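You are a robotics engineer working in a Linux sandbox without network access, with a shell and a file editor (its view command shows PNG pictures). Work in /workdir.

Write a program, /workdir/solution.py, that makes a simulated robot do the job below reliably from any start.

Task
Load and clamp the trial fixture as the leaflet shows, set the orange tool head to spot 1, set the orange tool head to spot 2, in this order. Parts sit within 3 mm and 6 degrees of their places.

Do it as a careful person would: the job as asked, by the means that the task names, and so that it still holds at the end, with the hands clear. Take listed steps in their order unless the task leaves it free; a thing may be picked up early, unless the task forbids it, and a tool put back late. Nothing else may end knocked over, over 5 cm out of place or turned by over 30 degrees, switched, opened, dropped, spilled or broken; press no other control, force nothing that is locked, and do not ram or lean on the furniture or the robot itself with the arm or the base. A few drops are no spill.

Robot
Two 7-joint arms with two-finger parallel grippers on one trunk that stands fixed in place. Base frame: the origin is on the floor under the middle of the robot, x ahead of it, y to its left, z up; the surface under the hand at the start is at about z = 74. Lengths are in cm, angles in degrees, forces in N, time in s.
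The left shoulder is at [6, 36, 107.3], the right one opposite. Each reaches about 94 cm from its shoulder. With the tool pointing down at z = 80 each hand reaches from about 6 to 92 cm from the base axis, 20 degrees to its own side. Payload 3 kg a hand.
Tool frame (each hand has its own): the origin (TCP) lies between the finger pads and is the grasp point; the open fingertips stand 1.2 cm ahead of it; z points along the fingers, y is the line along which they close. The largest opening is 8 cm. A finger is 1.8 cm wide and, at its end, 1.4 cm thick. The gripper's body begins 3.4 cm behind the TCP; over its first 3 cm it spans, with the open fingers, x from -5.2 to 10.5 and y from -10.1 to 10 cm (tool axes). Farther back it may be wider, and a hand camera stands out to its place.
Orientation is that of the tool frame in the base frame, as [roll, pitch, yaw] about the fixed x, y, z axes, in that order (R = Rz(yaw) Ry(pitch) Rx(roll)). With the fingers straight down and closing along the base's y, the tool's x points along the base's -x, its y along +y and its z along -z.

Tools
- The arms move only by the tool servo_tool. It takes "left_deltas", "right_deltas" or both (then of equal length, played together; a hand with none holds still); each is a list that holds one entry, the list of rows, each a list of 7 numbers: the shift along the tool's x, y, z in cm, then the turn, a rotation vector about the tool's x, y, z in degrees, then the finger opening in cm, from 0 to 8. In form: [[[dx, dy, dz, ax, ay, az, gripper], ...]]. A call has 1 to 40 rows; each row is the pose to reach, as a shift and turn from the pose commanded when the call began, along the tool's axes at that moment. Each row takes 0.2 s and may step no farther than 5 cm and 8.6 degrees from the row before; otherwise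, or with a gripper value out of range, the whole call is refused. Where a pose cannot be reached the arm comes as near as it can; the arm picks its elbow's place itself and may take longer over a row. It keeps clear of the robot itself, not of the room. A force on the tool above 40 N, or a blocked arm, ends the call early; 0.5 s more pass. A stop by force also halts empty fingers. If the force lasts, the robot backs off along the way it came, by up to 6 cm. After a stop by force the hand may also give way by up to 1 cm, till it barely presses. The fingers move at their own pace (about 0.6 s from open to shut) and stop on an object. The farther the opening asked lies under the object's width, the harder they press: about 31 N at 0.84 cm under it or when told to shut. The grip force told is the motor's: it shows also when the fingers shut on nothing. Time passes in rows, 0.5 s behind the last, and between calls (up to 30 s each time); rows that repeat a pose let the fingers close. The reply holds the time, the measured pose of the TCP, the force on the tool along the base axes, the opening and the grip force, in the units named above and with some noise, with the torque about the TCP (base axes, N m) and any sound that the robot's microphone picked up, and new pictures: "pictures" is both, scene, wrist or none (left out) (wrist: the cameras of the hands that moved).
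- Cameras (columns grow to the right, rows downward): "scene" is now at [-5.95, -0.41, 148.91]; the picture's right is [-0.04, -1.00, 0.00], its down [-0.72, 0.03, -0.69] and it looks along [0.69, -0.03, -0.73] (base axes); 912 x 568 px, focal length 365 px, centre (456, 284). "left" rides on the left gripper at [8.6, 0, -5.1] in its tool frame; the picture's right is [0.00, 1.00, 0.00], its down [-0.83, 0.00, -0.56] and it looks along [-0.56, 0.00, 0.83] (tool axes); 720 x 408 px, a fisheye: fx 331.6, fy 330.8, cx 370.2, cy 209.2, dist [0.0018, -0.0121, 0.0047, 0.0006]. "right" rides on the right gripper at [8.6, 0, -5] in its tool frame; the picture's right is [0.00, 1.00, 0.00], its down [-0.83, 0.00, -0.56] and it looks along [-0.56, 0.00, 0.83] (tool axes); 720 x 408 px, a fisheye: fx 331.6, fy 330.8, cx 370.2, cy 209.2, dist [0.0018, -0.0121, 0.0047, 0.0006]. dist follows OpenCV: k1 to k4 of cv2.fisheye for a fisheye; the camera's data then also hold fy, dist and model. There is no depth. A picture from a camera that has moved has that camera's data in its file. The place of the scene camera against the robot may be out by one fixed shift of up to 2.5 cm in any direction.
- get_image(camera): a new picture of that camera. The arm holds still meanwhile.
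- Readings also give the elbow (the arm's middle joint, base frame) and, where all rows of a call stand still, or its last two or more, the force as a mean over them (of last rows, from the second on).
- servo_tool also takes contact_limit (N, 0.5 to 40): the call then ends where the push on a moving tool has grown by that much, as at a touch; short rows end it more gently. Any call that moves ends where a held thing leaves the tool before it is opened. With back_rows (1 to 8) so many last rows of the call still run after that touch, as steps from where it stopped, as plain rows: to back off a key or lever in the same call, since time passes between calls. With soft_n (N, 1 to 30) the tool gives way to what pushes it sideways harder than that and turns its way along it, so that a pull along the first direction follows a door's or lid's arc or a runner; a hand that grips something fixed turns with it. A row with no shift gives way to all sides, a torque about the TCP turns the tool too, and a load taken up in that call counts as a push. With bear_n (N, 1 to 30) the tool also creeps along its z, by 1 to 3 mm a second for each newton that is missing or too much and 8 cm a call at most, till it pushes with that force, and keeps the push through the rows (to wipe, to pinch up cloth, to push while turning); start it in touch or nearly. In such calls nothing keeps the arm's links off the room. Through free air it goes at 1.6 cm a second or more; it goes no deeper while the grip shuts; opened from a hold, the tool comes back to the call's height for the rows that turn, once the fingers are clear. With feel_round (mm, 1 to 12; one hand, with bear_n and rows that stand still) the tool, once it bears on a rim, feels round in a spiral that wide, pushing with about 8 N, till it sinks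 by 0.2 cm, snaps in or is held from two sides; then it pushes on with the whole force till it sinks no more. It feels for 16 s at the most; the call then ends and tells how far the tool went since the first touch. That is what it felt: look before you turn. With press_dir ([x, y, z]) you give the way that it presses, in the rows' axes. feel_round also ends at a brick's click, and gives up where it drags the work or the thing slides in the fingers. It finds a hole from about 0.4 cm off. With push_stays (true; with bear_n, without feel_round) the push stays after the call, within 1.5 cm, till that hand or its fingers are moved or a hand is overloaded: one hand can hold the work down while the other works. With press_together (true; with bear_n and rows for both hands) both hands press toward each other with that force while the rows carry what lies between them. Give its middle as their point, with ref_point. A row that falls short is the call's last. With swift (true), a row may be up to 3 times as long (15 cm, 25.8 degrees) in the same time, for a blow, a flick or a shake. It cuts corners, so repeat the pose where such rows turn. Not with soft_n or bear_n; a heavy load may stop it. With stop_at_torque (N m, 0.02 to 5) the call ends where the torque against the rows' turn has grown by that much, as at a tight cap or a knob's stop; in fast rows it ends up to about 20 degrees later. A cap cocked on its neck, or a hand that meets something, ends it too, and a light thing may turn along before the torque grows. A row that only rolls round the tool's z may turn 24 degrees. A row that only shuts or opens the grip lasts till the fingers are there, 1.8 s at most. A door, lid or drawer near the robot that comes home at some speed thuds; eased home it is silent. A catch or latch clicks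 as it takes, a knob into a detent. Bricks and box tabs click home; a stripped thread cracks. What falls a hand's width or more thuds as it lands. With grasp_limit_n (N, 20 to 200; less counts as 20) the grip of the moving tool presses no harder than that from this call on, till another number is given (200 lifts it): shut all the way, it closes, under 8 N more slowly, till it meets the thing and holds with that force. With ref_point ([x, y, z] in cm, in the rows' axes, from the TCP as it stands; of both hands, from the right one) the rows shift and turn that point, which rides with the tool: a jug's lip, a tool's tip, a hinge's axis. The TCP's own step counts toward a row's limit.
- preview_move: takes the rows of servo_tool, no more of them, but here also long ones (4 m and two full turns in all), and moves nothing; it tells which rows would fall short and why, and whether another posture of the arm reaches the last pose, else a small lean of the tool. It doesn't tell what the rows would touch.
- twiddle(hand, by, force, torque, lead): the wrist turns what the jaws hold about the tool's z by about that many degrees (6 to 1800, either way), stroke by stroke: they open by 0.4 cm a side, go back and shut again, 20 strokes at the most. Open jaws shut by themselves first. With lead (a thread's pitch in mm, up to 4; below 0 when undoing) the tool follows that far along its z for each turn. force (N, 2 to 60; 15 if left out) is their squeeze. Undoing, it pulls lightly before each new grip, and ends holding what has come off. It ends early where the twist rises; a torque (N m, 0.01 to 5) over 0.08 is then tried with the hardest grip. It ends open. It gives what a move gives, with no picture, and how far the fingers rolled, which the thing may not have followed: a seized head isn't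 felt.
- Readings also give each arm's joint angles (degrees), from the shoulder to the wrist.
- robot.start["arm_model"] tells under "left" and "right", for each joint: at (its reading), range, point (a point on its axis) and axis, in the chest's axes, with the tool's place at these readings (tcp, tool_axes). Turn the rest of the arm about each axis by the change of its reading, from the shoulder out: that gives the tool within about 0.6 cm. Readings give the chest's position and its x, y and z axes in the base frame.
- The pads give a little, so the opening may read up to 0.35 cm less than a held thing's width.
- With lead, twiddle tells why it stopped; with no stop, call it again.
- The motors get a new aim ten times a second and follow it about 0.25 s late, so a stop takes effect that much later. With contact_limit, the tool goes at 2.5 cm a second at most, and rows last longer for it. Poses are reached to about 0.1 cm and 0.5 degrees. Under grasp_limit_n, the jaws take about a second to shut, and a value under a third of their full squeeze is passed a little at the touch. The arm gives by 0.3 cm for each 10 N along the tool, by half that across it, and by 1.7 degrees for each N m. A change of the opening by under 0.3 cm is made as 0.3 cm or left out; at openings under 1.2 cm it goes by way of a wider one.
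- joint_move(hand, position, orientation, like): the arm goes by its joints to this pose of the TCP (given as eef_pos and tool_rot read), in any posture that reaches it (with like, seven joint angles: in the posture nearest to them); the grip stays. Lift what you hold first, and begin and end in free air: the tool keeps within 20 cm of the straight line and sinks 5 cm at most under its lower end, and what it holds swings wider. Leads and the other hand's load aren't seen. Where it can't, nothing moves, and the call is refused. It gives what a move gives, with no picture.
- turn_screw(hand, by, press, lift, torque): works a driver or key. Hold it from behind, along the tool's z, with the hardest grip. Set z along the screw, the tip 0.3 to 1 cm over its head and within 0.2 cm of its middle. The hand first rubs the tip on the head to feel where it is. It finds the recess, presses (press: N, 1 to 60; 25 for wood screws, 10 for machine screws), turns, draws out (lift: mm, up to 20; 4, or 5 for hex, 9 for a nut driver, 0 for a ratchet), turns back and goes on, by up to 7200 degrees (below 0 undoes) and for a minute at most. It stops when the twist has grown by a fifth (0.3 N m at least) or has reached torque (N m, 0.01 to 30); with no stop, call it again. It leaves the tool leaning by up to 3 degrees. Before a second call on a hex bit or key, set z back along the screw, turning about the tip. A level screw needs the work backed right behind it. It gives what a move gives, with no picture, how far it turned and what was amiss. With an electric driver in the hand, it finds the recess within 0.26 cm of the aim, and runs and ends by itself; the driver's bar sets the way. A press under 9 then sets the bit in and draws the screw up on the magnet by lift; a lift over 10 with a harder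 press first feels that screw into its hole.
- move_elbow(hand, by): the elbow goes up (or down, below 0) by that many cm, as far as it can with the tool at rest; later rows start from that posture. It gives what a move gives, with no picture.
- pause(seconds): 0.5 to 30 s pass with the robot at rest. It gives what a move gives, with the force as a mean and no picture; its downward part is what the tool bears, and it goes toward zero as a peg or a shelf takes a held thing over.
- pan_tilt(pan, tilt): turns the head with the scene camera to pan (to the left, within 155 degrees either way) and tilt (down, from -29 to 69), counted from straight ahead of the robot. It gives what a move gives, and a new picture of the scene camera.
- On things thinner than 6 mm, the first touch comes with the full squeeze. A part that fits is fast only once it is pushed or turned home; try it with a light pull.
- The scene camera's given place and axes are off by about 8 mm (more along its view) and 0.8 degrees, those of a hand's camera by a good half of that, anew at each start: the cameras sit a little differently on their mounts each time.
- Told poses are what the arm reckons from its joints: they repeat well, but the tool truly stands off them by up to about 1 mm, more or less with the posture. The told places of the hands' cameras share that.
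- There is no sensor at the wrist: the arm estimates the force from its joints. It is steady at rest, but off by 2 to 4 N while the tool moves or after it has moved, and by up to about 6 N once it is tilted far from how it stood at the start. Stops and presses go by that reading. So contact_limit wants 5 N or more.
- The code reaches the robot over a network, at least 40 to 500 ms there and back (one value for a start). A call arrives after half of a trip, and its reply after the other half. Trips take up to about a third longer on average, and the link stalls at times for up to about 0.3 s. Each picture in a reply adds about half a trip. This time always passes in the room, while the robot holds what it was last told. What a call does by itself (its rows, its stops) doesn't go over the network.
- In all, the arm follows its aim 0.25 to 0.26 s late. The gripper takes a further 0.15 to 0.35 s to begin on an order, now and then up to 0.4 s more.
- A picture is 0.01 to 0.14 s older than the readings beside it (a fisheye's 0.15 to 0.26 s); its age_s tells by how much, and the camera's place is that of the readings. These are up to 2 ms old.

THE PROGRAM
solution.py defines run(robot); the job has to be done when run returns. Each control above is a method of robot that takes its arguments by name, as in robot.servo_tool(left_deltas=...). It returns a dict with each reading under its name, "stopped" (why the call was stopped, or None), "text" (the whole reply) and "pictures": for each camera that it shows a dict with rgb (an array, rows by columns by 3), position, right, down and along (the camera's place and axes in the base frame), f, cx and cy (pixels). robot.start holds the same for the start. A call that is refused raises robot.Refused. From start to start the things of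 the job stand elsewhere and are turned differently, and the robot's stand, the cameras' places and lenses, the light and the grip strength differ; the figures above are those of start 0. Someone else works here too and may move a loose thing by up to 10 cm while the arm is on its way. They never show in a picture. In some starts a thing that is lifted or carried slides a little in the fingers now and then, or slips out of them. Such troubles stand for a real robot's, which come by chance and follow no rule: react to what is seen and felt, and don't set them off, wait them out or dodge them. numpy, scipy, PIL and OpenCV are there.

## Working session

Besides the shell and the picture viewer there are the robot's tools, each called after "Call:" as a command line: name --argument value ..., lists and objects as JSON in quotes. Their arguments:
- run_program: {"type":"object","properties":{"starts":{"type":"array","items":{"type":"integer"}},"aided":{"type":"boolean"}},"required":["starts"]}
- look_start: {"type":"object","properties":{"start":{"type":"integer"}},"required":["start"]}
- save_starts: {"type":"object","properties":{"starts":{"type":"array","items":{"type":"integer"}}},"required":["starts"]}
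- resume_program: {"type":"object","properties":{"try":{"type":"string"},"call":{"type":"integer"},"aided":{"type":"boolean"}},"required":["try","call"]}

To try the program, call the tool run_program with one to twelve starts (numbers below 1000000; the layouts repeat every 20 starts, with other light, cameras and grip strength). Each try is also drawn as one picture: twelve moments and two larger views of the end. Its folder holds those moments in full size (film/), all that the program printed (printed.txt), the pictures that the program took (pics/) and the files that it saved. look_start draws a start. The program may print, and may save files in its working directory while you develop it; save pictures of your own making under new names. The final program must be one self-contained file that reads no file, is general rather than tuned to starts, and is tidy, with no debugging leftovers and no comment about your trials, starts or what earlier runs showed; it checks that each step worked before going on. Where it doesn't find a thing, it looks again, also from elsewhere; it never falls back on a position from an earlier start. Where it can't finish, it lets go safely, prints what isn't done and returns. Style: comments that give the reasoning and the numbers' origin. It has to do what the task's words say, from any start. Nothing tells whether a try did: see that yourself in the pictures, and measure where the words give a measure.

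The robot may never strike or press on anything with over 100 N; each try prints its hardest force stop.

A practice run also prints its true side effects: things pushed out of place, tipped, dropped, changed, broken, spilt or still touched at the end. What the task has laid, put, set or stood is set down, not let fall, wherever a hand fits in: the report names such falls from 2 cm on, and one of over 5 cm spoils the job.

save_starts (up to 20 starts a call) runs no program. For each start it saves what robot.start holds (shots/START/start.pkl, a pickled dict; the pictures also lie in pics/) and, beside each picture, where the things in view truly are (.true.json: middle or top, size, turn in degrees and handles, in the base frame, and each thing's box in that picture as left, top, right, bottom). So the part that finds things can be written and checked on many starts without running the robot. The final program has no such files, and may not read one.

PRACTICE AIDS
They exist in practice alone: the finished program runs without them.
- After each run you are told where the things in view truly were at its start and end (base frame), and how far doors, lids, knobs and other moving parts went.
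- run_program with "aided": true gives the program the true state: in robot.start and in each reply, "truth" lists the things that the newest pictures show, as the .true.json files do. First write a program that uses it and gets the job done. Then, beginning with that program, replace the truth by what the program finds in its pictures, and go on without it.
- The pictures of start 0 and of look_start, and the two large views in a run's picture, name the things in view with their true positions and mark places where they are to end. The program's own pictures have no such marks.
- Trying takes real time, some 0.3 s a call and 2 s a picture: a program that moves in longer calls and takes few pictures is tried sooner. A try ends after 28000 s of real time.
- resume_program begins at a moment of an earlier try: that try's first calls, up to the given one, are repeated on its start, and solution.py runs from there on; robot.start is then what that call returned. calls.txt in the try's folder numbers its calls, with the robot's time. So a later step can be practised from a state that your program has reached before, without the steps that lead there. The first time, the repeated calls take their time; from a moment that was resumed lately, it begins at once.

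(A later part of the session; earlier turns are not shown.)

```bash
cd /workdir && cat src/c_vision.py src/d_hand.py
```

```text
# ----------------------------------------------------------------------------------- vision

# Colours as (log R/G, log G/B), which shade does not change. A camera's colour cast shifts them
# all alike, so it is read off the bench's wood.
WOOD = np.array([0.28, 0.39])
GREY = np.array([0.0, 0.0])
MAROON = np.array([0.55, 0.05])


def sample(image, pixels):
    """The image's values at pixel positions of shape (rows, columns, 2); zero outside it."""
    pixels = pixels.astype(np.float32)
    return cv2.remap(image, pixels[..., 0], pixels[..., 1], cv2.INTER_LINEAR)


def camera_pose(picture):
    u, _, vt = np.linalg.svd(np.transpose([picture[k] for k in ("right", "down", "along")]))
    pose = frame(*picture["position"])
    pose[:3, :3] = u @ vt
    return pose


class View:
    """A picture with its camera. `screens` are the things in front of the lens (the fingers)."""

    def __init__(self, picture, pose, screens=()):
        self.pose = pose
        self.screens = list(screens)
        self.focal = np.array([picture["f"], picture.get("fy", picture["f"])])
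        self.centre = np.array([picture["cx"], picture["cy"]])
        self.fisheye = picture["dist"] if picture.get("model") == "fisheye" else None
        rgb = np.asarray(picture["rgb"], np.float32)
        self.image = cv2.GaussianBlur(rgb, (0, 0), 0.7)
        rows, columns = np.indices(rgb.shape[:2])
        self.valid = np.zeros(rgb.shape[:2], np.float32)
        self.valid[3:-3, 3:-3] = 1
        if self.fisheye is not None:  # the lens's image circle ends at about 61 degrees
            radius = np.hypot(columns - self.centre[0], rows - self.centre[1])
            self.valid[radius > 1.05 * self.focal[0]] = 0
        dx = cv2.Sobel(self.image, -1, 1, 0, scale=1 / 8)
        dy = cv2.Sobel(self.image, -1, 0, 1, scale=1 / 8)
        xx, yy, xy = (dx * dx).mean(2), (dy * dy).mean(2), (dx * dy).mean(2)
        # Most of a picture is flat, so the median slope measures the grain.
        self.grain = max(0.5, float(np.sqrt(np.median((xx + yy)[self.valid > 0]))))
        # The edge field: direction as a doubled angle, length near 1 on any clear edge.
        field = np.dstack([xx - yy, 2 * xy]) / (xx + yy + (3 * self.grain) ** 2)[..., None]
        self._fields = {0: field * self.valid[..., None]}
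        self._chroma = None

    def project(self, points, camera=None):
        local = apply(inv(self.pose if camera is None else camera), points)
        radius = norm(local[..., :2], axis=-1) + 1e-9
        if self.fisheye is None:
            scale = 1 / np.maximum(local[..., 2], 1e-3)
        else:
            angle = np.arctan2(radius, local[..., 2])
            scale = angle * np.polyval([*self.fisheye[::-1], 1], angle ** 2) / radius
        return self.centre + self.focal * local[..., :2] * scale[..., None]

    def sees(self, points, things=()):
        seen = sample(self.valid, self.project(points)[None])[0] > 0.99
        for thing in [*self.screens, *things]:
            if seen.any():
                back = inv(thing.pose)
                seen[seen] = ~thing.shape.hides(apply(back, self.pose[:3, 3]),
                                                apply(back, points[seen]))
        return seen

    def outline(self, shape, pose, things=()):
        """The pieces of a shape's edges that show in this picture, in the shape's frame."""
        edges = shape.edges
        to_eye = apply(inv(pose), self.pose[:3, 3]) - edges[:, :3]
        left, right = (to_eye * edges[:, 6:9]).sum(1) > 0, (to_eye * edges[:, 9:]).sum(1) > 0
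        edges = edges[np.where(shape.smooth, left ^ right, left | right)]
        return edges[self.sees(apply(pose, edges[:, :3]), [Thing(shape, pose), *things]), :6]

    def trace(self, edges, pose):
        """Where pieces of edge fall: pixels, normals, and weights (less when under 3 px long)."""
        pixels = self.project(apply(pose, edges[:, :3]))
        along = self.project(apply(pose, edges[:, :3] + 0.01 * edges[:, 3:6])) - pixels
        length = norm(along, axis=1) + 1e-12
        normals = np.c_[along[:, 1], -along[:, 0]] / length[:, None]
        return pixels, normals, np.minimum(1, 100 * length / 3)

    def support(self, pixels, normals, blur=0):
        """From -1 to 1: whether the picture has edges with these normals at these pixels."""
        if blur not in self._fields:
            # Blurring spreads an edge that is some 4 px wide; the gain restores its height.
            self._fields[blur] = (cv2.GaussianBlur(self._fields[0], (0, 0), blur)
                                  * np.float32(np.hypot(1, blur / 2)))
        doubled = np.c_[normals[:, 0] ** 2 - normals[:, 1] ** 2, 2 * normals.prod(1)]
        return (sample(self._fields[blur], pixels) * doubled).sum(-1)

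    def nearest_edges(self, pixels, normals, reach):
        """For each pixel the best edge along its normal, near and strong, and a weight for it."""
        steps = np.arange(-2 * reach - 1.5, 2 * reach + 1.6, 0.5)
        line = pixels[:, None] + steps[:, None] * normals[:, None]
        aside = normals[:, None, ::-1] * [1, -1]
        profile = sum(sample(self.image, line + k * aside) for k in (-1, 0, 1)) / 3
        slope = np.sqrt(((profile[:, 2:] - profile[:, :-2]) ** 2).mean(2))
        before, here, after, steps = slope[:, :-2], slope[:, 1:-1], slope[:, 2:], steps[2:-2]
        clear = here ** 2 / (here ** 2 + (3 * self.grain) ** 2) * (here >= before) * (here > after)
        best = (clear * np.sqrt(here) * np.exp(-0.5 * (steps / reach) ** 2)).argmax(1)
        before, here, after, clear = (a[np.arange(len(best)), best]
                                      for a in (before, here, after, clear))
        peak = np.clip(0.25 * (after - before) / (2 * here - before - after + 1e-6), -0.25, 0.25)
        return pixels + (steps[best] + peak)[:, None] * normals, clear

    @property
    def chroma(self):
        if self._chroma is None:
            logs = np.log(cv2.GaussianBlur(self.image, (0, 0), 0.8) + 4)
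            chroma = logs[..., :2] - logs[..., 1:]
            lit = chroma[::3, ::3][self.image[::3, ::3, 0] > 60]
            wood = WOOD
            for window in (0.2, 0.15, 0.1):
                near = lit[norm(lit - wood, axis=1) < window]
                if len(near) > 0.05 * len(lit):
                    wood = np.median(near, axis=0)
            self._chroma = (chroma - wood + WOOD).astype(np.float32)
        return self._chroma

    def likeness(self, colour):
        """From 0 to 1 for each pixel: this colour rather than the other two."""
        share = np.ones(self.valid.shape, np.float32)
        for other in (WOOD, GREY, MAROON):
            if other is not colour:
                way = (self.chroma - other) @ (colour - other) / norm(colour - other) ** 2
                # Bright steel mirrors the bench, so half the way to grey already counts in full.
                share = np.minimum(share, np.clip((way - 0.2) / 0.3, 0, 1))
        return share.astype(np.float32)

    def uncovered(self, things):
        """1 where the picture shows something other than these things or the fingers."""
        mask = self.valid.copy()
        for thing in [*self.screens, *things]:
            for corners in thing.shape.solids:
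                # The lens bends straight edges: take the outline in a flat projection first.
                local = apply(inv(self.pose) @ thing.pose, corners)
                flat = local[:, :2] / np.maximum(local[:, 2:], 0.5)
                ring = local[cv2.convexHull(flat.astype(np.float32), returnPoints=False)[:, 0]]
                ring[:, 2] = np.maximum(ring[:, 2], 0.5)
                ring = np.linspace(ring, np.roll(ring, -1, 0), 12, axis=1).reshape(-1, 3)
                cv2.fillPoly(mask, [self.project(ring, np.eye(4)).round().astype(np.int32)], 0)
        return cv2.erode(mask, np.ones((5, 5), np.uint8))


def agreement(shape, pose, views, things=()):
    """How well the pictures bear out a shape's edges: about 0.7 where it is, 0 where it isn't."""
    total, count = 0.0, 8.0  # the start value keeps a glimpse of a few edges from counting much
    for view in views:
        edges = view.outline(shape, pose, things)
        if len(edges):
            pixels, normals, weights = view.trace(edges, pose)
            total += view.support(pixels[None], normals)[0] @ weights
            count += weights.sum()
    return total / count


def best_views(views, shape, pose, things, count):
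    """The pictures that show most of a shape from nearest, of those that show a fair part."""
    points = apply(pose, shape.edges[::1 + len(shape.edges) // 25, :3])
    shares = [view.sees(points, things).mean() for view in views]
    merits = [share ** 2 / norm(view.pose[:3, 3] - pose[:3, 3])
              for view, share in zip(views, shares)]
    return [views[k] for k in np.argsort(merits)[::-1][:count] if shares[k] > 0.3]


def scan(shape, poses, views, things, span, step, axes=np.eye(3)[:2]):
    """Slide a shape from each pose over a grid along two axes, and return where it fits best."""
    line = np.arange(-round(span / step), round(span / step) + 1) * step
    shifts = np.array(list(itertools.product(line, line)))
    scores = []
    for pose in poses:
        total, count = np.zeros(len(shifts)), 8.0
        for view in views:
            edges = view.outline(shape, pose, things)
            edges = edges[::1 + len(edges) // 300]
            if len(edges):
                pixels, normals, weights = view.trace(edges, pose)
                points = apply(pose, edges[:, :3])
                rates = np.array([view.project(points + a / 2) - view.project(points - a / 2)
                                  for a in axes])
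                blur = int(min(6, 0.5 * step * np.median(norm(rates, axis=2).max(0))))
                shifted = pixels + np.tensordot(shifts, rates, 1)
                total += view.support(shifted, normals, blur) @ weights
                count += weights.sum()
        scores.append(total / count)
    start, shift = np.unravel_index(np.argmax(scores), np.shape(scores))
    return frame(*shifts[shift] @ axes) @ poses[start]


def fit(shape, views, model, spread, things=(), reaches=(3, 2, 1.2, 1)):
    """Fit parameters so that a shape's edges fall on the pictures' edges.

    model(x) gives the shape's pose and each view's camera pose; `spread` is how far each
    parameter is expected to lie from zero, which holds those that the pictures leave open.
    """
    spread = np.asarray(spread, float)
    x = np.zeros(len(spread))
    stored = [view.pose for view in views]
    outlines = None
    for reach in reaches:
        pose, cameras = model(x)
        for view, camera in zip(views, cameras):
            view.pose = camera
        if outlines is None or reach >= 2:
            outlines = [view.outline(shape, pose, things) for view in views]
        matches = []
        for k, (view, edges) in enumerate(zip(views, outlines)):
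            if len(edges):
                pixels, normals, weights = view.trace(edges, pose)
                found, clear = view.nearest_edges(pixels, normals, reach)
                # Errors along an edge go together: a picture counts as 60 points good to 0.5 px.
                weights = weights * clear * 4 * min(1, 60 / weights.sum())
                matches.append((k, edges[:, :3], found, normals, weights))
        if not matches:
            break

        def misses(values):
            pose, cameras = model(values)
            return np.concatenate([
                ((views[k].project(apply(pose, points), cameras[k]) - found) * normals).sum(1)
                for k, points, found, normals, _ in matches])

        miss = misses(x)
        slopes = np.array([misses(x + 0.01 * unit) - miss for unit in np.eye(len(x))]).T / 0.01
        weights = np.concatenate([match[4] for match in matches])
        change = np.zeros(len(x))
        for scale in (1.5, 1, 0.7, 0.5, 0.5):  # outliers count less and less
            robust = weights / (1 + ((miss + slopes @ change) / (scale * reach)) ** 2)
            change = -np.linalg.solve(slopes.T * robust @ slopes + np.diag(spread ** -2),
                                      slopes.T @ (robust * miss) + x / spread ** 2)
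        x = x + change
    for view, camera in zip(views, stored):
        view.pose = camera
    return x


def refine(shape, pose, views, spread, things=(), about=None, reaches=(3, 2, 1.2, 1)):
    """Fit a shape's pose. `spread` holds shifts and turns in the frame `about`."""
    about = frame(*apply(pose, shape.middle)) if about is None else about
    local, cameras = inv(about) @ pose, [view.pose for view in views]

    def model(x):
        return about @ twist(x) @ local, cameras

    return model(fit(shape, views, model, spread, things, reaches))[0]


def plan_view(views, things, colour, centre, half, step):
    """A map from above of where a level plane shows a colour (1), others (-1) or nothing (0)."""
    line = np.arange(-half, half + step / 2, step)
    grid = np.stack(np.meshgrid(line, line, [0], indexing="ij"), -1)[:, :, 0] + centre
    total, count = np.zeros(grid.shape[:2]), 1e-9
    for view in views:
        pixels = view.project(grid)
        seen = sample(view.uncovered(things), pixels) / norm(grid - view.pose[:3, 3], axis=2) ** 3
        total += seen * (2 * sample(view.likeness(colour), pixels) - 1)
        count += seen
    return total / count, grid


def patches(views, things, colour, size, centre, half, count):
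    """Poses of the best rectangles of a colour and size that have another colour round them."""
    size = size[:2]
    step = np.clip(min(size) / 8, 0.2, 1.0)
    image, grid = plan_view(views, things, colour, centre, half, step)
    rim = max(0.8, 2 * step)
    reach = int((norm(size) / 2 + rim) / step) + 1
    x, y = np.mgrid[-reach:reach + 1, -reach:reach + 1] * step
    yaws = np.arange(0, 180, np.clip(120 / max(size), 3, 20))
    scores = []
    for yaw in np.radians(yaws):
        beyond = np.maximum(abs(x * np.cos(yaw) + y * np.sin(yaw)) - size[0] / 2,
                            abs(y * np.cos(yaw) - x * np.sin(yaw)) - size[1] / 2)
        inside, around = beyond <= 0, (beyond > 0.2) & (beyond <= rim + 0.2)
        scores.append(cv2.filter2D(image, -1, inside / inside.sum() - 0.7 * around / around.sum()))
    best, turn = np.max(scores, 0), np.argmax(scores, 0)
    found = []
    while len(found) < count and best.max() > 0:  # bare bench scores -0.3, a perfect patch 1.7
        at = np.unravel_index(best.argmax(), best.shape)
        found.append(frame(*grid[at], yaw=yaws[turn[at]]))
        best[norm(grid - grid[at], axis=2) < max(1.8, min(size) / 2)] = 0
    return found



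# ------------------------------------------------------------------------------------ hands

TOUCH = 6  # the lightest touch that the arm tells from the error of its force reading


class Hand:
    """One arm with its gripper and camera."""

    def __init__(self, robot, name):
        self.robot, self.name = robot, name
        self.side = 1 if name == "left" else -1
        self.home = tool(40, 56 * self.side, 106)  # out of the other arm's way, above all things
        self.part, self.hold = None, None          # what it holds, and that in the tool's frame
        model = robot.start["arm_model"][name]
        chest = frame(*robot.start["chest position"])
        chest[:3, :3] = np.transpose(robot.start["chest axes"])
        self.pivots = apply(chest, model["point"])
        self.axes = np.array(model["axis"]) @ chest[:3, :3].T
        self.model_angles, self.limits = np.array(model["at"]), np.transpose(model["range"])
        self.read(robot.start)
        self.model_pose = self.pose
        self.opening = 8.0
        self.eye = inv(self.pose) @ camera_pose(robot.start["pictures"][name])

    def read(self, reply):
        self.pose = frame(*reply[self.name + "_eef_pos"], *reply[self.name + "_tool_rot"][::-1])
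        self.width = reply[self.name + "_grip_width"]
        self.angles = np.array(reply[self.name + "_joint angles"])
        self.reply = reply

    def polar(self, pose):
        """Distance and bearing from the shoulder, and about what the last joint must read."""
        x, y = pose[:2, 3] - self.pivots[0, :2]
        bearing = np.degrees(np.arctan2(y, x))
        seam = self.limits[:, 6].mean() - 180  # the middle of what the last joint cannot reach
        return np.hypot(x, y), bearing, (self.side * (yaw_of(pose) - bearing) - seam) % 360 + seam

    def strain(self, pose):
        """A cost that grows towards the limits of the arm's reach and of its wrist."""
        distance, _, wrist = self.polar(pose)
        return ((distance - 54) / 22) ** 4 + ((wrist + 25) / 120) ** 2

    def posture(self, pose):
        """Joint angles that reach a pose with the elbow up and with room to spare, or None."""
        distance, bearing, wrist = self.polar(pose)
        if norm(apply(pose, [0, 0, -20.7]) - self.pivots[0]) > 80:  # the wrist is out of reach
            return None
        angles = np.array([-self.side * bearing, np.interp(distance, (30, 60, 80), (5, 30, 65)), 0,
                           np.interp(distance, (30, 60, 80), (165, 115, 55)), 0, 30, wrist])
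        for _ in range(30):  # damped Newton steps
            link, pivots, axes = np.eye(4), [], []
            for pivot, axis, turn in zip(self.pivots, self.axes, angles - self.model_angles):
                pivots.append(apply(link, pivot))
                axes.append(link[:3, :3] @ axis)
                joint = twist([0, 0, 0, *axis * turn])
                joint[:3, 3] = pivot - apply(joint, pivot)
                link = link @ joint
            now = link @ self.model_pose
            miss = np.r_[pose[:3, 3] - now[:3, 3], untwist(pose @ inv(now))[3:]]
            if norm(miss) < 0.1:
                # The arm will not straighten its elbow beyond 48 degrees, and it swings the elbow
                # out when the wrist comes within 15 degrees of a limit.
                fits = ((angles > self.limits[0] + [10, 10, 10, 46, 15, 15, 15])
                        & (angles < self.limits[1] - [10, 10, 10, 4, 15, 15, 15]))
                return angles if fits.all() else None
            rates = np.c_[np.radians(np.cross(axes, now[:3, 3] - pivots)), axes].T
            step = rates.T @ np.linalg.solve(rates @ rates.T + 1e-3 * np.eye(6), miss)
            angles = angles + step * min(1, 15 / abs(step).max())
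        return None

    def reaches(self, *poses):
        return all(self.posture(pose) is not None for pose in poses)

    def line(self, start, end, step):
        """Poses from start to end, turning the way round that the wrist's range allows."""
        (_, bearing0, wrist0), (_, bearing1, wrist1) = self.polar(start), self.polar(end)
        turn = bearing1 - bearing0 + self.side * (wrist1 - wrist0)
        lean = untwist(inv(frame(yaw=turn) @ start) @ end)[3:]
        shift = end[:3, 3] - start[:3, 3]
        count = max(norm(shift) / step, (abs(turn) + norm(lean)) / 8)
        # Half steps at both ends start and stop the load gently.
        shares = np.cumsum([0.5] + [1] * int(count) + [0.5] if count > 0.5 else [1])
        poses = []
        for share in shares / shares[-1]:
            poses.append(frame(yaw=turn * share) @ start @ twist([0, 0, 0, *lean * share]))
            poses[-1][:3, 3] = start[:3, 3] + shift * share
        return poses

    def servo(self, poses, **options):
        back = inv(self.pose)
        rows = [[*untwist(back @ pose).tolist(), float(self.opening)] for pose in poses]
        self.read(self.robot.servo_tool(**{self.name + "_deltas": [rows]}, **options))

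    def move(self, *corners, step=4.5, **options):
        """Go straight from corner to corner; a stop or a shortfall raises Failed."""
        poses = [self.pose]
        for corner in corners:
            if len(poses) == 1 or max(gap(poses[-1], corner)) > 0.05:
                poses += self.line(poses[-1], corner, step) + [corner]  # the arm lags by a row
        while len(poses) > 1:
            count = 1  # a call takes 40 rows, and a rotation vector is plain up to half a turn
            while count < min(40, len(poses) - 1) and gap(poses[0], poses[count])[1] < 160:
                count += 1
            self.servo(poses[1:count + 1], **options)
            poses = poses[count:]
            distance, angle = gap(self.pose, poses[0])
            if self.reply["stopped"] or distance > 1.0 or angle > 4:
                raise Failed(f"the {self.name} arm stopped short: {self.reply['stopped']}")
            if len(poses) > 1:
                poses.insert(0, self.pose)

    def lower(self, pose, step):
        """Go towards a pose till something is touched. Returns how much height is left."""
        self.servo(self.line(self.pose, pose, step)[:40], contact_limit=TOUCH)
        return self.pose[2, 3] - pose[2, 3]

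    def set_fingers(self, opening):
        self.opening = opening
        self.servo([self.pose] * 3)

    def view(self):
        """A picture from the hand's camera, after a still row that lets the arm come to rest."""
        self.servo([self.pose], pictures="wrist")
        return View(self.reply["pictures"][self.name], self.pose @ self.eye,
                    fingers(self.pose, self.width))

    def points(self):
        """Points all over the hand and what it holds, in the tool's frame."""
        held = [apply(self.hold, self.part.kind.skin)] if self.part else []
        return np.vstack([PALM_SKIN, finger_points(max(self.opening, self.width)), *held])

    def holds(self):
        return self.part is not None and self.width > 0.4 * self.part.kind.width
```

```bash
cd /workdir && cat src/e_cell.py
```

```text
# --------------------------------------------------------------------------- getting about

class Bench:
    """What is known of the things on the bench, and how the hands get about among them."""

    def __init__(self, robot):
        self.robot = robot
        self.hands = [Hand(robot, "left"), Hand(robot, "right")]
        self.origin = None                              # the fixture's pose
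        self.clamps = dict.fromkeys(SPOTS, CLAMP_OPEN)  # each lever's angle
        self.head = PARK                                # y of the tool head
        self.loose, self.loaded = [], []                # things on the bench and in the fixture

    def lever(self, y, angle):
        return self.origin @ frame(CLAMP_PIVOT[0], y, CLAMP_PIVOT[1], pitch=-angle)

    def things(self, *but):
        """All known things, but for the given things and shapes."""
        things = self.loose + self.loaded
        if self.origin is not None:
            things += [Thing(FIXTURE, self.origin),
                       Thing(TOOL_HEAD, self.origin @ frame(y=self.head)),
                       *(Thing(LEVER, self.lever(*clamp)) for clamp in self.clamps.items())]
        return [thing for thing in things if thing not in but and thing.shape not in but]

    def way_up(self, hand, pose):
        """The pose at or beside this one from which the hand and its load can rise straight up."""
        points, things = hand.points(), self.things()
        best, least = pose, np.inf
        for aside in (0, 1, 2.5, 4, 6):
            for bearing in range(0, 360, 45) if aside else [0]:
                if least > 0.15 * aside:
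                    foot = frame(*apply(frame(yaw=bearing), [aside, 0, 0])) @ pose
                    path = [pose + (foot - pose) * k / 3 for k in (1, 2, 3)]
                    path += [raised(foot, height) for height in np.arange(1, 12, 1.3)]
                    room = clearance(points, path, things, 1.3)
                    cost = 0.15 * aside + ((1.3 - room[3:]) ** 2).sum() + 10 * (room < 0.3).sum()
                    if cost < least:
                        best, least = foot, cost
        return best

    def travel(self, hand, goal):
        """Go up, across and down, no higher than need be: a part that slips then falls least."""
        if goal is not hand.home:
            self.park(*(other for other in self.hands if other is not hand))
        points, things = hand.points(), self.things()
        start, end = self.way_up(hand, hand.pose), self.way_up(hand, goal)
        for height in np.arange(TABLE_Z, 125, 1.5):
            a, b = (raised(pose, max(0, height - pose[2, 3])) for pose in (start, end))
            path = [a, *hand.line(a, b, 2.5)]
            # Loose parts, at most 4.3 high, may have been moved to anywhere on the way.
            if (min(apply(pose, points)[:, 2].min() for pose in path) > TABLE_Z + 5.5
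                    and clearance(points, path, things).min() > 1.8):
                break
        hand.move(start, a, b, end, goal, step=3.5 if hand.part else 4.5)

    def park(self, *hands):
        for hand in hands:
            if gap(hand.pose, hand.home)[0] > 2:
                self.travel(hand, hand.home)
            if abs(hand.angles[2]) > 10:  # the elbow drifts outwards and never comes back by itself
                hand.read(self.robot.joint_move(
                    hand=hand.name, position=hand.reply[hand.name + "_eef_pos"],
                    orientation=hand.reply[hand.name + "_tool_rot"],
                    like=hand.posture(hand.home).tolist()))

    def approach(self, hand, goal, opening):
        """Travel with the empty hand, by way of its home if the elbow has to be set right."""
        if abs(hand.angles[2]) > 28:
            self.park(hand)
        if opening > hand.opening + 0.5 and clearance(
                finger_points(opening), [hand.pose], self.things())[0] < 2:
            hand.move(raised(hand.pose, 6))
        hand.opening = opening
        self.travel(hand, goal)

    def stances(self, part, pose, grasps, opening):
        """The hands' ways to hold a part that is at a pose: {(hand, grasp): (cost, tool pose)}."""
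        things, result = self.things(part), {}
        for index, held in enumerate(grasps):
            options = []
            for turn in part.kind.turns:
                stance = pose @ turn @ held
                if stance[2, 2] < -0.4:
                    # The fingers are known better than the palm. They are checked from a little
                    # higher up, as their tips are meant to come close to what the part rests on.
                    above = [raised(stance, height) for height in (0.7, 2.7, 4.7)]
                    room = min(clearance(finger_points(opening), above, things, 1.2).min() + 0.4,
                               clearance(PALM_SKIN, [stance, above[2]], things, 1.6).min())
                    if room > 0.6:
                        options.append((3 * (1.6 - room) ** 2 + 3 * (1 + stance[2, 2]), stance))
            for hand in self.hands:
                ranked = [(cost + hand.strain(stance), stance) for cost, stance in options]
                for cost, stance in sorted(ranked, key=lambda option: option[0]):
                    if hand.reaches(stance, raised(stance, 10)):
                        result[hand, index] = cost, stance
                        break
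        return result


# ---------------------------------------------------------------------------------- looking

LEVEL = [1, 1, 0.02, 0.01, 0.01, 10]  # the freedom of a thing that stands on a known surface


class Survey(Bench):
    """Finds the things on the bench."""

    def __init__(self, robot):
        super().__init__(robot)
        self.overview = []  # pictures that together show the whole bench

    def look(self, hand, target, distance, yaw, tilt):
        """A picture of a point, from as near to the given view as the hand can safely get."""
        pose = tool(*target, yaw, tilt) @ frame(*-apply(hand.eye, [0, 0, distance]))
        points = np.vstack([PALM_SKIN, finger_points(8)])
        for _ in range(40):
            if clearance(points, [pose], self.things())[0] < 2.9:
                pose = raised(pose, 2)
            elif not hand.reaches(pose):
                pose = frame(*0.06 * (tool(55, 30 * hand.side, 100) - pose)[:3, 3]) @ pose
            else:
                break
        self.approach(hand, pose, 8.0)
        return hand.view()

    def look_around(self, target, distance):
        """Pictures of a point by the nearer hand, from one side after the other."""
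        hand = min(self.hands, key=lambda hand: abs(hand.polar(frame(*target))[0] - 50))
        bearing = hand.polar(frame(*target))[1]
        for turn, tilt in ((20, 20), (-70, 10), (-140, 10)):
            yield self.look(hand, target, distance, bearing + turn * hand.side, tilt)

    def spot_fixture(self):
        """Place the fixture to a few cm by its maroon plate in the scene camera."""
        picture = self.robot.start["pictures"]["scene"]
        for pan in (None, 0, 35, -35):
            if pan is not None:
                self.park(*self.hands)
                picture = self.robot.pan_tilt(pan=pan, tilt=48)["pictures"]["scene"]
            views = [View(picture, camera_pose(picture))]
            centre = np.array([60, 0, TABLE_Z + PLATE_TOP])
            for plate in patches(views, [], MAROON, FIXTURE.high - FIXTURE.low, centre, 60, 1):
                yaw = (yaw_of(plate) + 90) % 180 - 90  # its clamps face the robot
                starts = [frame(*plate[:2, 3], TABLE_Z, yaw + turn) @ frame(*-FIXTURE.middle[:2])
                          for turn in range(-9, 10, 3)]
                pose = refine(FIXTURE, scan(FIXTURE, starts, views, [], 7, 0.7), views, LEVEL)
                if agreement(FIXTURE, pose, views) > 0.25:
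                    self.origin = pose
                    return
        raise Failed("the fixture is not to be seen")

    def calibrate(self, hand):
        """Find the fixture's pose and how the camera really sits on the hand."""
        views, things = [], self.things(FIXTURE)
        for y, distance, yaw, tilt in ((4, 36, 0, 5), (0, 20, 30, 10), (0, 20, -50, 28),
                                       (6, 20, -90, 0)):
            target = apply(self.origin, [0, y * hand.side, BAR_TOP])
            views.append(self.look(hand, target, distance, yaw * hand.side, tilt))
            if len(views) == 1:  # before the hand goes down, undo the scene camera's error
                starts = [self.origin @ frame(yaw=turn) for turn in (-3, -1.5, 0, 1.5, 3)]
                self.origin = refine(FIXTURE, scan(FIXTURE, starts, views, [], 7, 0.4), views,
                                     LEVEL, reaches=(8, 5, 3, 2))
                things = self.things(FIXTURE)
        tools = [view.pose @ inv(hand.eye) for view in views]

        def model(x):
            return (self.origin @ twist([*x[:3], 0, 0, x[3]]),
                    [pose @ twist(x[4:]) @ hand.eye for pose in tools])

        def adjust(spread, reaches):
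            x = fit(FIXTURE, views, model, spread, things, reaches)
            self.origin, hand.eye = model(x)[0], twist(x[4:]) @ hand.eye

        # The fixture tells how the camera is turned. Where it sits is told better by the hand's
        # own pads, since that is free of the millimetre by which the arm misjudges its pose.
        adjust([1, 1, 0.05, 1] + [0.6] * 6, (8, 8, 5, 3, 2, 1.2))
        shift = fit(PADS, views, lambda x: (np.eye(4), [frame(*x) @ hand.eye] * len(views)),
                    [0.2] * 3, reaches=(5, 3, 2, 1.2, 1))
        hand.eye = frame(*shift) @ hand.eye
        adjust([0.2] * 4 + [0.001] * 3 + [0.05] * 3, (3, 2, 1.2))
        for view, pose in zip(views, tools):
            view.pose = pose @ hand.eye
        dbg('calib', hand.name, untwist(self.origin), untwist(hand.eye), shift, agreement(FIXTURE, self.origin, views, things))
        if agreement(FIXTURE, self.origin, views, things) < 0.45:
            raise Failed(f"the {hand.name} camera does not make out the fixture")
        return views

    def levels(self, point):
        """The heights of the surfaces within 3 cm of a point that a part could lie on."""
        heights = [TABLE_Z]
        for thing in self.things():
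            local = apply(inv(thing.pose), point)
            for corners in thing.shape.solids:
                low, high = corners.min(0), corners.max(0)
                top = apply(thing.pose, corners)[:, 2].max()
                if ((local > low - 3)[:2].all() and (local < high + 3)[:2].all()
                        and (high - low)[:2].prod() > 8 and top < TABLE_Z + 5
                        and all(abs(top - height) > 0.35 for height in heights)):
                    heights.append(top)
        return heights

    def leads(self, kind, views, centre, radius):
        """Lists of poses from which to scan for a kind of thing, the likeliest first."""
        if kind is LEAFLETS:  # it matters only where it stands close behind the fixture
            yield [self.origin @ frame(x, y, 0, yaw) for x in (22, 28, 34)
                   for y in range(-18, 13, 6) for yaw in range(-20, 21, 4)]
            return
        if kind is NUTS:
            for board in [thing for thing in self.loose if thing.kind is BOARDS]:
                for x, y in itertools.product((-6, 0), (-3, 3)):
                    yield [board.pose @ frame(x, y, RIB_TOP, yaw) for yaw in range(0, 60, 12)]
        step = min(12, 70 / max(kind.size))  # a turn that shifts its ends by 6 mm
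        if max(kind.size) > 5:  # large enough to show as a grey patch
            height = TABLE_Z + kind.shape.solids[0][:, 2].max()
            for patch in patches(views, self.things(), GREY, kind.size,
                                 np.r_[centre[:2], height], radius + max(kind.size), 5):
                yield [frame(*patch[:2, 3], TABLE_Z, yaw_of(patch) + half + k * step)
                       for half in range(0, 360 // len(kind.turns), 180) for k in range(-3, 4)]
        if max(kind.size) < 5 or (kind is BRACKETS and radius < 20):  # else it takes too long
            yaws = [0] if kind.round else np.arange(0, 360 / len(kind.turns), step)
            wood, grid = plan_view(views, self.things(), WOOD, np.r_[centre[:2], TABLE_Z], radius, 6)
            tiles = grid[cv2.dilate(wood, np.ones((3, 3), np.uint8)) > -0.5]
            for point in sorted(tiles, key=lambda point: norm(point - centre)):
                for height in self.levels(point):
                    yield [frame(*point[:2], height, yaw) for yaw in yaws]

    def missing(self, kind):
        return max(1, len(kind.seats)) - sum(t.kind is kind for t in self.loose + self.loaded)

    def match(self, kind, starts, views, things, span, spread=LEVEL):
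        """The pose of a thing of this kind within `span` of the start poses, or None."""
        pose = scan(kind.shape, starts, views, things, span, span / 12)
        spread = [*spread[:5], 0.001 if kind.round else spread[5]]
        pose = refine(kind.shape, pose, views, spread, things)
        a = agreement(kind.shape, pose, views, things)
        if a > kind.proof - .1 or span < 3: dbg('match', kind.name, untwist(pose), a, len(views))
        return pose if agreement(kind.shape, pose, views, things) > kind.proof else None

    def take_stock(self, views, centre, radius):
        """Forget what the pictures show to be gone, and search them for all that is missing."""
        for part in list(self.loose):
            things = self.things(part)
            shown = best_views(views, part.shape, part.pose, things, 3)
            if shown and part.kind is not LEAFLETS and norm(part.middle - centre) < radius + 10:
                part.pose = self.match(part.kind, [part.pose], shown, things, 0.6)
                if part.pose is None:
                    self.loose.remove(part)
        for kind in (LEAFLETS, BOARDS, MEMBERS, BRACKETS, NUTS, PINS):  # large things hide small
            for starts in self.leads(kind, views, centre, radius) if self.missing(kind) else ():
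                things = self.things()
                shown = best_views(views, kind.shape, starts[len(starts) // 2], things, 3)
                pose = self.match(kind, starts, shown, things, 3.3) if shown else None
                # A real part rests on something and reaches into nothing.
                if pose is not None and (kind.skin is None
                                         or abs(clearance(kind.skin, [pose], things)[0]) < 0.3):
                    part = Part(kind, pose)
                    if all(norm(part.middle - t.middle) > min(kind.size[:2]) / 2
                           for t in things if t.shape is part.shape):
                        self.loose.append(part)
                if not self.missing(kind):
                    break

    def survey(self, turn=0):
        """Look over the whole bench with both hands; `turn` gives other points of view."""
        self.overview = []
        for hand in self.hands:
            self.overview += self.calibrate(hand)
            for x, y, yaw, tilt in ((-12, 12, -40, 30), (6, 36, -50, 25), (-6, 37, 0, 15)):
                self.overview.append(self.look(hand, apply(self.origin, [x, y * hand.side, 0]),
                                               31, (yaw + turn) * hand.side, tilt))
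        self.take_stock(self.overview, apply(self.origin, [0, -12, 0]), 72)

    def search(self, kind, last_seen):
        """Look for a part near where it was last, from several sides, and then everywhere."""
        if last_seen is not None:
            views = []
            for view in self.look_around(np.r_[last_seen[:2], TABLE_Z + 1], 27):
                views.append(view)
                if len(views) > 1:
                    self.take_stock(views, last_seen, 12)
                    if not self.missing(kind):
                        return
        self.survey(turn=-35)
```

```bash
cd /workdir && cat src/f_job.py
```

```text
# ---------------------------------------------------------------------------------- the job

class Job(Survey):
    """The steps of the task. Each checks its own result and raises Failed if that is amiss."""

    def __init__(self, robot):
        super().__init__(robot)
        self.last_seen = None  # where a part went missing

    def prepare(self):
        self.spot_fixture()
        self.survey()

    def lose(self, part, why):
        self.loose = [other for other in self.loose if other is not part]
        self.last_seen = part.middle
        return Failed(f"the {part.kind.name} {why}")

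    def fixture_in(self, view, near, *held):
        """The fixture's pose as one picture has it, which takes in the arm's error just there."""
        return refine(FIXTURE, self.origin, [view], [0.1, 0.1, 0.06, 0.04, 0.04, 0.1],
                      [*self.things(FIXTURE), *held], about=near)

    def choose(self, kind, goal):
        """The part, hand and tool pose to pick with, if possible one that serves at the goal."""
        at_goal = self.stances(Part(kind, goal), goal, kind.grasps, kind.leaving)
        options = []
        for part in [part for part in self.loose if part.kind is kind]:
            for key, (cost, stance) in self.stances(part, part.pose, kind.grasps,
                                                    kind.taking).items():
                options.append((cost + at_goal.get(key, [100])[0], part, key[0], stance))
        if not options:
            raise Failed(f"no {kind.name} is found where a hand can take it")
        best = min(options, key=lambda option: option[0])
        dbg('choose', kind.name, best[0], best[2].name, best[3][:3, 3], 'yaw', yaw_of(best[3]), 'tilt', np.degrees(np.arcsin(best[3][2, 0])))
        return best[1:]

    def pick(self, part, hand, stance):
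        kind, things, held = part.kind, self.things(part), inv(part.pose) @ stance
        self.approach(hand, raised(stance, 8), kind.taking)
        # Someone may move the part at any time, so it is measured again up to the last moment.
        views = []
        for span in (1.2, 0.4):
            if views:
                hand.move(raised(part.pose @ held, 3), step=2)
            views.append(hand.view())
            pose = self.match(kind, [part.pose], views[-1:], things, span)
            if pose is None:
                raise self.lose(part, "is no longer where it was")
            part.pose = pose
        left = hand.lower(part.pose @ held, 0.5)
        if left < 0.3:
            hand.set_fingers(0)
        if abs(hand.width - kind.width) > min(0.3, 0.6 * kind.width):
            hand.set_fingers(kind.taking)
            hand.move(raised(hand.pose, 4), step=1.5)
            raise self.lose(part, "did not come between the fingers as it should")
        self.loose.remove(part)
        # The pads centre the part and square it up; along them it stays where it was.
        drift = untwist(inv(hand.pose) @ part.pose @ held) * [1, 0, 1, 0, 1, 0]
        hand.part, hand.hold = part, twist(drift) @ inv(held)
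        hand.move(raised(hand.pose, 1.1), step=0.6)

    def measure_hold(self, hand):
        """See how the part sits in the fingers, where it can slide and swivel between the pads."""
        view, part = hand.view(), hand.part
        if not hand.holds():
            raise Failed(f"the {part.kind.name} has slipped out")
        shape, views = part.shape, [view]
        same = refine(shape, hand.pose @ hand.hold, views, [0.03, 0.03, 0.03, 0.2, 0.2, 0.3],
                      about=hand.pose)
        starts = [hand.pose @ frame(pitch=swivel) @ hand.hold for swivel in range(-24, 25, 4)]
        slid = scan(shape, starts, views, [], 1.2, 0.08, hand.pose[:3, [0, 2]].T)
        slid = refine(shape, slid, views, [0.2, 0.03, 0.2, 0.2, 3, 0.3], about=hand.pose)
        scores = [agreement(shape, pose, views) for pose in (same, slid)]
        dbg('hold same', untwist(inv(hand.pose) @ same @ inv(hand.hold)), scores[0], 'slid', untwist(inv(hand.pose) @ slid @ inv(hand.hold)), scores[1])
        # One picture tells little along its line of sight: believe in a slide only on good proof.
        part.pose = slid if scores[1] > scores[0] + 0.08 else same
        hand.hold = inv(hand.pose) @ part.pose
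        return view

    def stance_at(self, hand, goal):
        """The tool pose that brings the held part to a goal, or None."""
        part = hand.part
        found = self.stances(part, goal, [inv(hand.hold)], part.kind.leaving)
        return found[hand, 0][1] if (hand, 0) in found else None

    def release(self, hand, rise):
        part = hand.part
        part.pose = hand.pose @ hand.hold
        hand.set_fingers(part.kind.leaving)
        hand.part = None
        self.loose.append(part)
        hand.move(raised(hand.pose, 1), raised(hand.pose, rise), step=2)

    def free_places(self, kind):
        """Points on bare bench with room for a part and a hand, those in easiest reach first."""
        radius = norm(kind.size[:2]) / 2
        wood, grid = plan_view(self.overview, self.things(), WOOD, self.origin[:3, 3], 50, 1)
        # Closing the gaps counts in the places where parts lay when the pictures were taken.
        bench = cv2.morphologyEx((wood > 0.3).astype(np.uint8), cv2.MORPH_CLOSE, np.ones((9, 9)))
        inside = cv2.distanceTransform(bench, cv2.DIST_L2, 3) > radius + 4
        places = [frame(*point[:2], TABLE_Z) for point in grid[::3, ::3][inside[::3, ::3]]]
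        ring = np.vstack([circle(0, 0, 1, r, 16) for r in np.arange(0, radius + 4.5)])
        room = clearance(ring, places, self.things()) if places else []
        return sorted((place for place, free in zip(places, room) if free > 0.95),
                      key=lambda place: max(abs(hand.polar(place)[0] - 45) for hand in self.hands))

    def set_aside(self, hand, goal=None):
        """Stand the held part on the bench, if possible where a new grasp takes it to the goal."""
        part, kind = hand.part, hand.part.kind
        at_goal = {} if goal is None else self.stances(part, goal, kind.grasps, kind.leaving)
        yaws = (0, 45, -45, 90, -90) if len(kind.turns) < 6 else (0,)
        options = []
        for place, yaw in itertools.product(self.free_places(kind)[:24:3], yaws):
            place = place @ frame(yaw=yaw_of(self.origin) + yaw)
            stance = self.stance_at(hand, place)
            if stance is not None:
                onward = self.stances(part, place, kind.grasps, kind.taking)
                cost = min([onward[key][0] for key in onward if key in at_goal], default=100)
                options.append((cost, stance @ hand.hold))
                if cost < 2 or not at_goal:
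                    break
        if not options:
            raise Failed(f"there is no room to set the {kind.name} down")
        place = min(options, key=lambda option: option[0])[1]
        dbg('aside', untwist(place), len(options))
        self.travel(hand, raised(place @ inv(hand.hold), 4))
        self.measure_hold(hand)
        hand.move(raised(place @ inv(hand.hold), 0.8), step=1.5)
        hand.lower(raised(place @ inv(hand.hold), -0.1), 0.15)
        self.release(hand, 5)
        part.pose = place

    def insert(self, hand, seat, stance):
        """Aim the held part at its seat and lower it home."""
        part = hand.part
        seat = inv(self.origin) @ stance @ hand.hold  # the same seat, turned as the hand has it
        self.travel(hand, raised(stance, 4))
        for width in (3, 5, 7):
            for _ in range(3):
                view = self.measure_hold(hand)
                stance = self.fixture_in(view, self.origin @ seat, part) @ seat @ inv(hand.hold)
                distance, angle = gap(hand.pose, raised(stance, 4))
                dbg('aim', stance[:3, 3], distance, angle)
                if distance < 0.5 and angle < 3:
                    break
                hand.move(raised(stance, 4), step=1)
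            hand.move(raised(stance, 2.5), step=0.8)
            left = hand.lower(raised(stance, -0.1), 0.25)
            if left > 0.45 and hand.holds():
                hand.servo([hand.pose] * 3, bear_n=10, feel_round=width,
                           press_dir=(-hand.pose[2, :3]).tolist())
                left = hand.pose[2, 3] - stance[2, 3]
            dbg('left', left, hand.pose[:3, 3] - stance[:3, 3])
            if left < 0.45 or not hand.holds():
                self.release(hand, 6)
                return
            hand.move(raised(hand.pose, 4 - left), step=0.8)
        self.set_aside(hand)
        raise Failed(f"the {part.kind.name} does not go home")

    def check_seat(self, part, seat, views):
        """Count a part as loaded once a picture shows it within 3 mm and 6 degrees of its seat."""
        kind = part.kind
        for view in views:
            goal = self.fixture_in(view, self.origin @ seat) @ seat
            pose = self.match(kind, [goal], [view], self.things(part), 0.12,
                              [0.03, 0.03, 0.1, 0.3, 0.3, 5])
            if pose is not None: dbg('seat', untwist(inv(goal) @ pose))
            if pose is not None and np.all(np.array(gap(goal, pose)) < (0.3, 6)):
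                self.loose.remove(part)
                self.loaded.append(Part(kind, self.origin @ seat))
                return
        raise self.lose(part, "is not seen in its seat")

    def load(self, kind, seat):
        """Bring one part into its seat, carrying on from wherever the last attempt broke off."""
        for hand in self.hands:
            if hand.part and not hand.holds():
                self.last_seen, hand.part = hand.pose[:3, 3], None
        for _ in range(3):  # a part may need to be set down to change the grasp or the hand
            hand = next((hand for hand in self.hands if hand.part), None)
            if hand is None:
                if self.missing(kind):
                    self.search(kind, self.last_seen)
                part, hand, stance = self.choose(kind, self.origin @ seat)
                self.pick(part, hand, stance)
            part, goal = hand.part, self.origin @ seat
            stance = self.stance_at(hand, goal)
            if stance is not None:
                self.insert(hand, seat, stance)
                views = itertools.chain([hand.view()], self.look_around(goal[:3, 3], 18))
                self.check_seat(part, seat, views)
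                return
            self.set_aside(hand, goal)
        raise Failed(f"no grasp takes the {kind.name} to its seat")

    def hand_for(self, path):
        able = [hand for hand in self.hands if hand.reaches(*path)]
        if not able:
            raise Failed("it is out of reach")
        return min(able, key=lambda hand: max(map(hand.strain, path)))

    def take_hold(self, hand, pose, width):
        """Come down on a handle of this width and grip it."""
        self.approach(hand, raised(pose, 4), width + 2)
        if hand.lower(pose, 0.5) < 0.5:
            hand.set_fingers(0)
        if abs(hand.width - width) > 0.4:
            self.let_go(hand, width)
            raise Failed("the fingers missed the handle")

    def let_go(self, hand, width):
        hand.set_fingers(width + 2)
        hand.move(raised(hand.pose, 6), step=2)

    def shut_clamp(self, y):
        """Pinch the red grip 6.8 cm from the pivot and swing it up, a little past its catch."""
        # The grip swivels between the pads, so the hand need only follow a part of the turn.
        arc = [tool(*apply(self.lever(y, angle), [0, 0, 6.8]), yaw_of(self.origin), 25 - 0.3 * angle)
               for angle in np.linspace(self.clamps[y], -2, 20)]
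        hand = self.hand_for(arc[::6])
        self.take_hold(hand, arc[0], 1.6)
        hand.servo(arc + arc[-1:])
        self.let_go(hand, 1.6)
        self.clamps[y] = 0
        views = [self.look(hand, self.lever(y, 0)[:3, 3], 22, -50 * hand.side, 5)]
        scores = {angle: agreement(LEVER, self.lever(y, angle), views, self.things(LEVER))
                  for angle in range(0, 90, 2)}
        self.clamps[y] = max(scores, key=scores.get)
        dbg('clamp', self.clamps[y], np.array(list(scores.values()))[:8])
        if self.clamps[y] > 2:
            raise Failed("the clamp is not shut")

    def set_head(self, y):
        """Slide the tool head by its knob into the detent of a spot, and leave it there."""
        start, end = (self.origin @ tool(KNOB[0], at, KNOB[1]) for at in (self.head, y))
        hand = self.hand_for([start, end])
        self.take_hold(hand, start, 2.2)
        hand.servo(hand.line(hand.pose, end, 1.0) + [end] * 2)
        self.head = apply(inv(self.origin), hand.pose[:3, 3])[1]
        self.let_go(hand, 2.2)
        view = self.look(hand, apply(self.origin, [2, self.head, 8]), 26, yaw_of(self.origin), -5)
        origin = self.fixture_in(view, self.origin @ frame(y=y))
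        pose = refine(TOOL_HEAD, origin @ frame(y=self.head), [view],
                      [0.01, 0.5, 0.01, 0.01, 0.01, 0.01], self.things(TOOL_HEAD), about=origin,
                      reaches=(8, 5, 3, 2, 1.2))
        dbg('head', self.head, apply(inv(origin), pose[:3, 3])[1], agreement(TOOL_HEAD, pose, [view]))
        self.head = apply(inv(origin), pose[:3, 3])[1]
        if abs(self.head - y) > 0.25:
            raise Failed(f"the tool head stands {abs(self.head - y):.1f} cm off the spot")

    def withdraw(self):
        """Set down whatever is still held, and take the hands clear."""
        for hand in self.hands:
            if hand.holds():
                self.set_aside(hand)
            hand.part = None
            if hand.opening == 0:
                self.let_go(hand, min(hand.width, 6))
        self.park(*self.hands)


def attempt(robot, name, step, *arguments):
    """Try a step several times: parts get moved, slide and slip. Returns whether it worked."""
    for _ in range(6):
        try:
            step(*arguments)
            return True
        except (Failed, robot.Refused) as setback:
            print(f"{name}: {setback}")
    return False


def run(robot):
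    job = Job(robot)
    steps = [("find the fixture and the parts", job.prepare)]
    for kind in (PINS, MEMBERS, BRACKETS, NUTS):
        steps += [(f"load {kind.name} {number}", job.load, kind, seat)
                  for number, seat in enumerate(kind.seats, 1)]
    steps += [(f"shut clamp {number}", job.shut_clamp, y) for number, y in enumerate(SPOTS, 1)]
    steps += [(f"set the tool head to spot {number}", job.set_head, y)
              for number, y in enumerate(SPOTS, 1)]
    while steps and attempt(robot, *steps[0]):
        del steps[0]
    attempt(robot, "take the hands clear", job.withdraw)
    print("Not done: " + ", ".join(step[0] for step in steps) if steps else "The job is done.")
```

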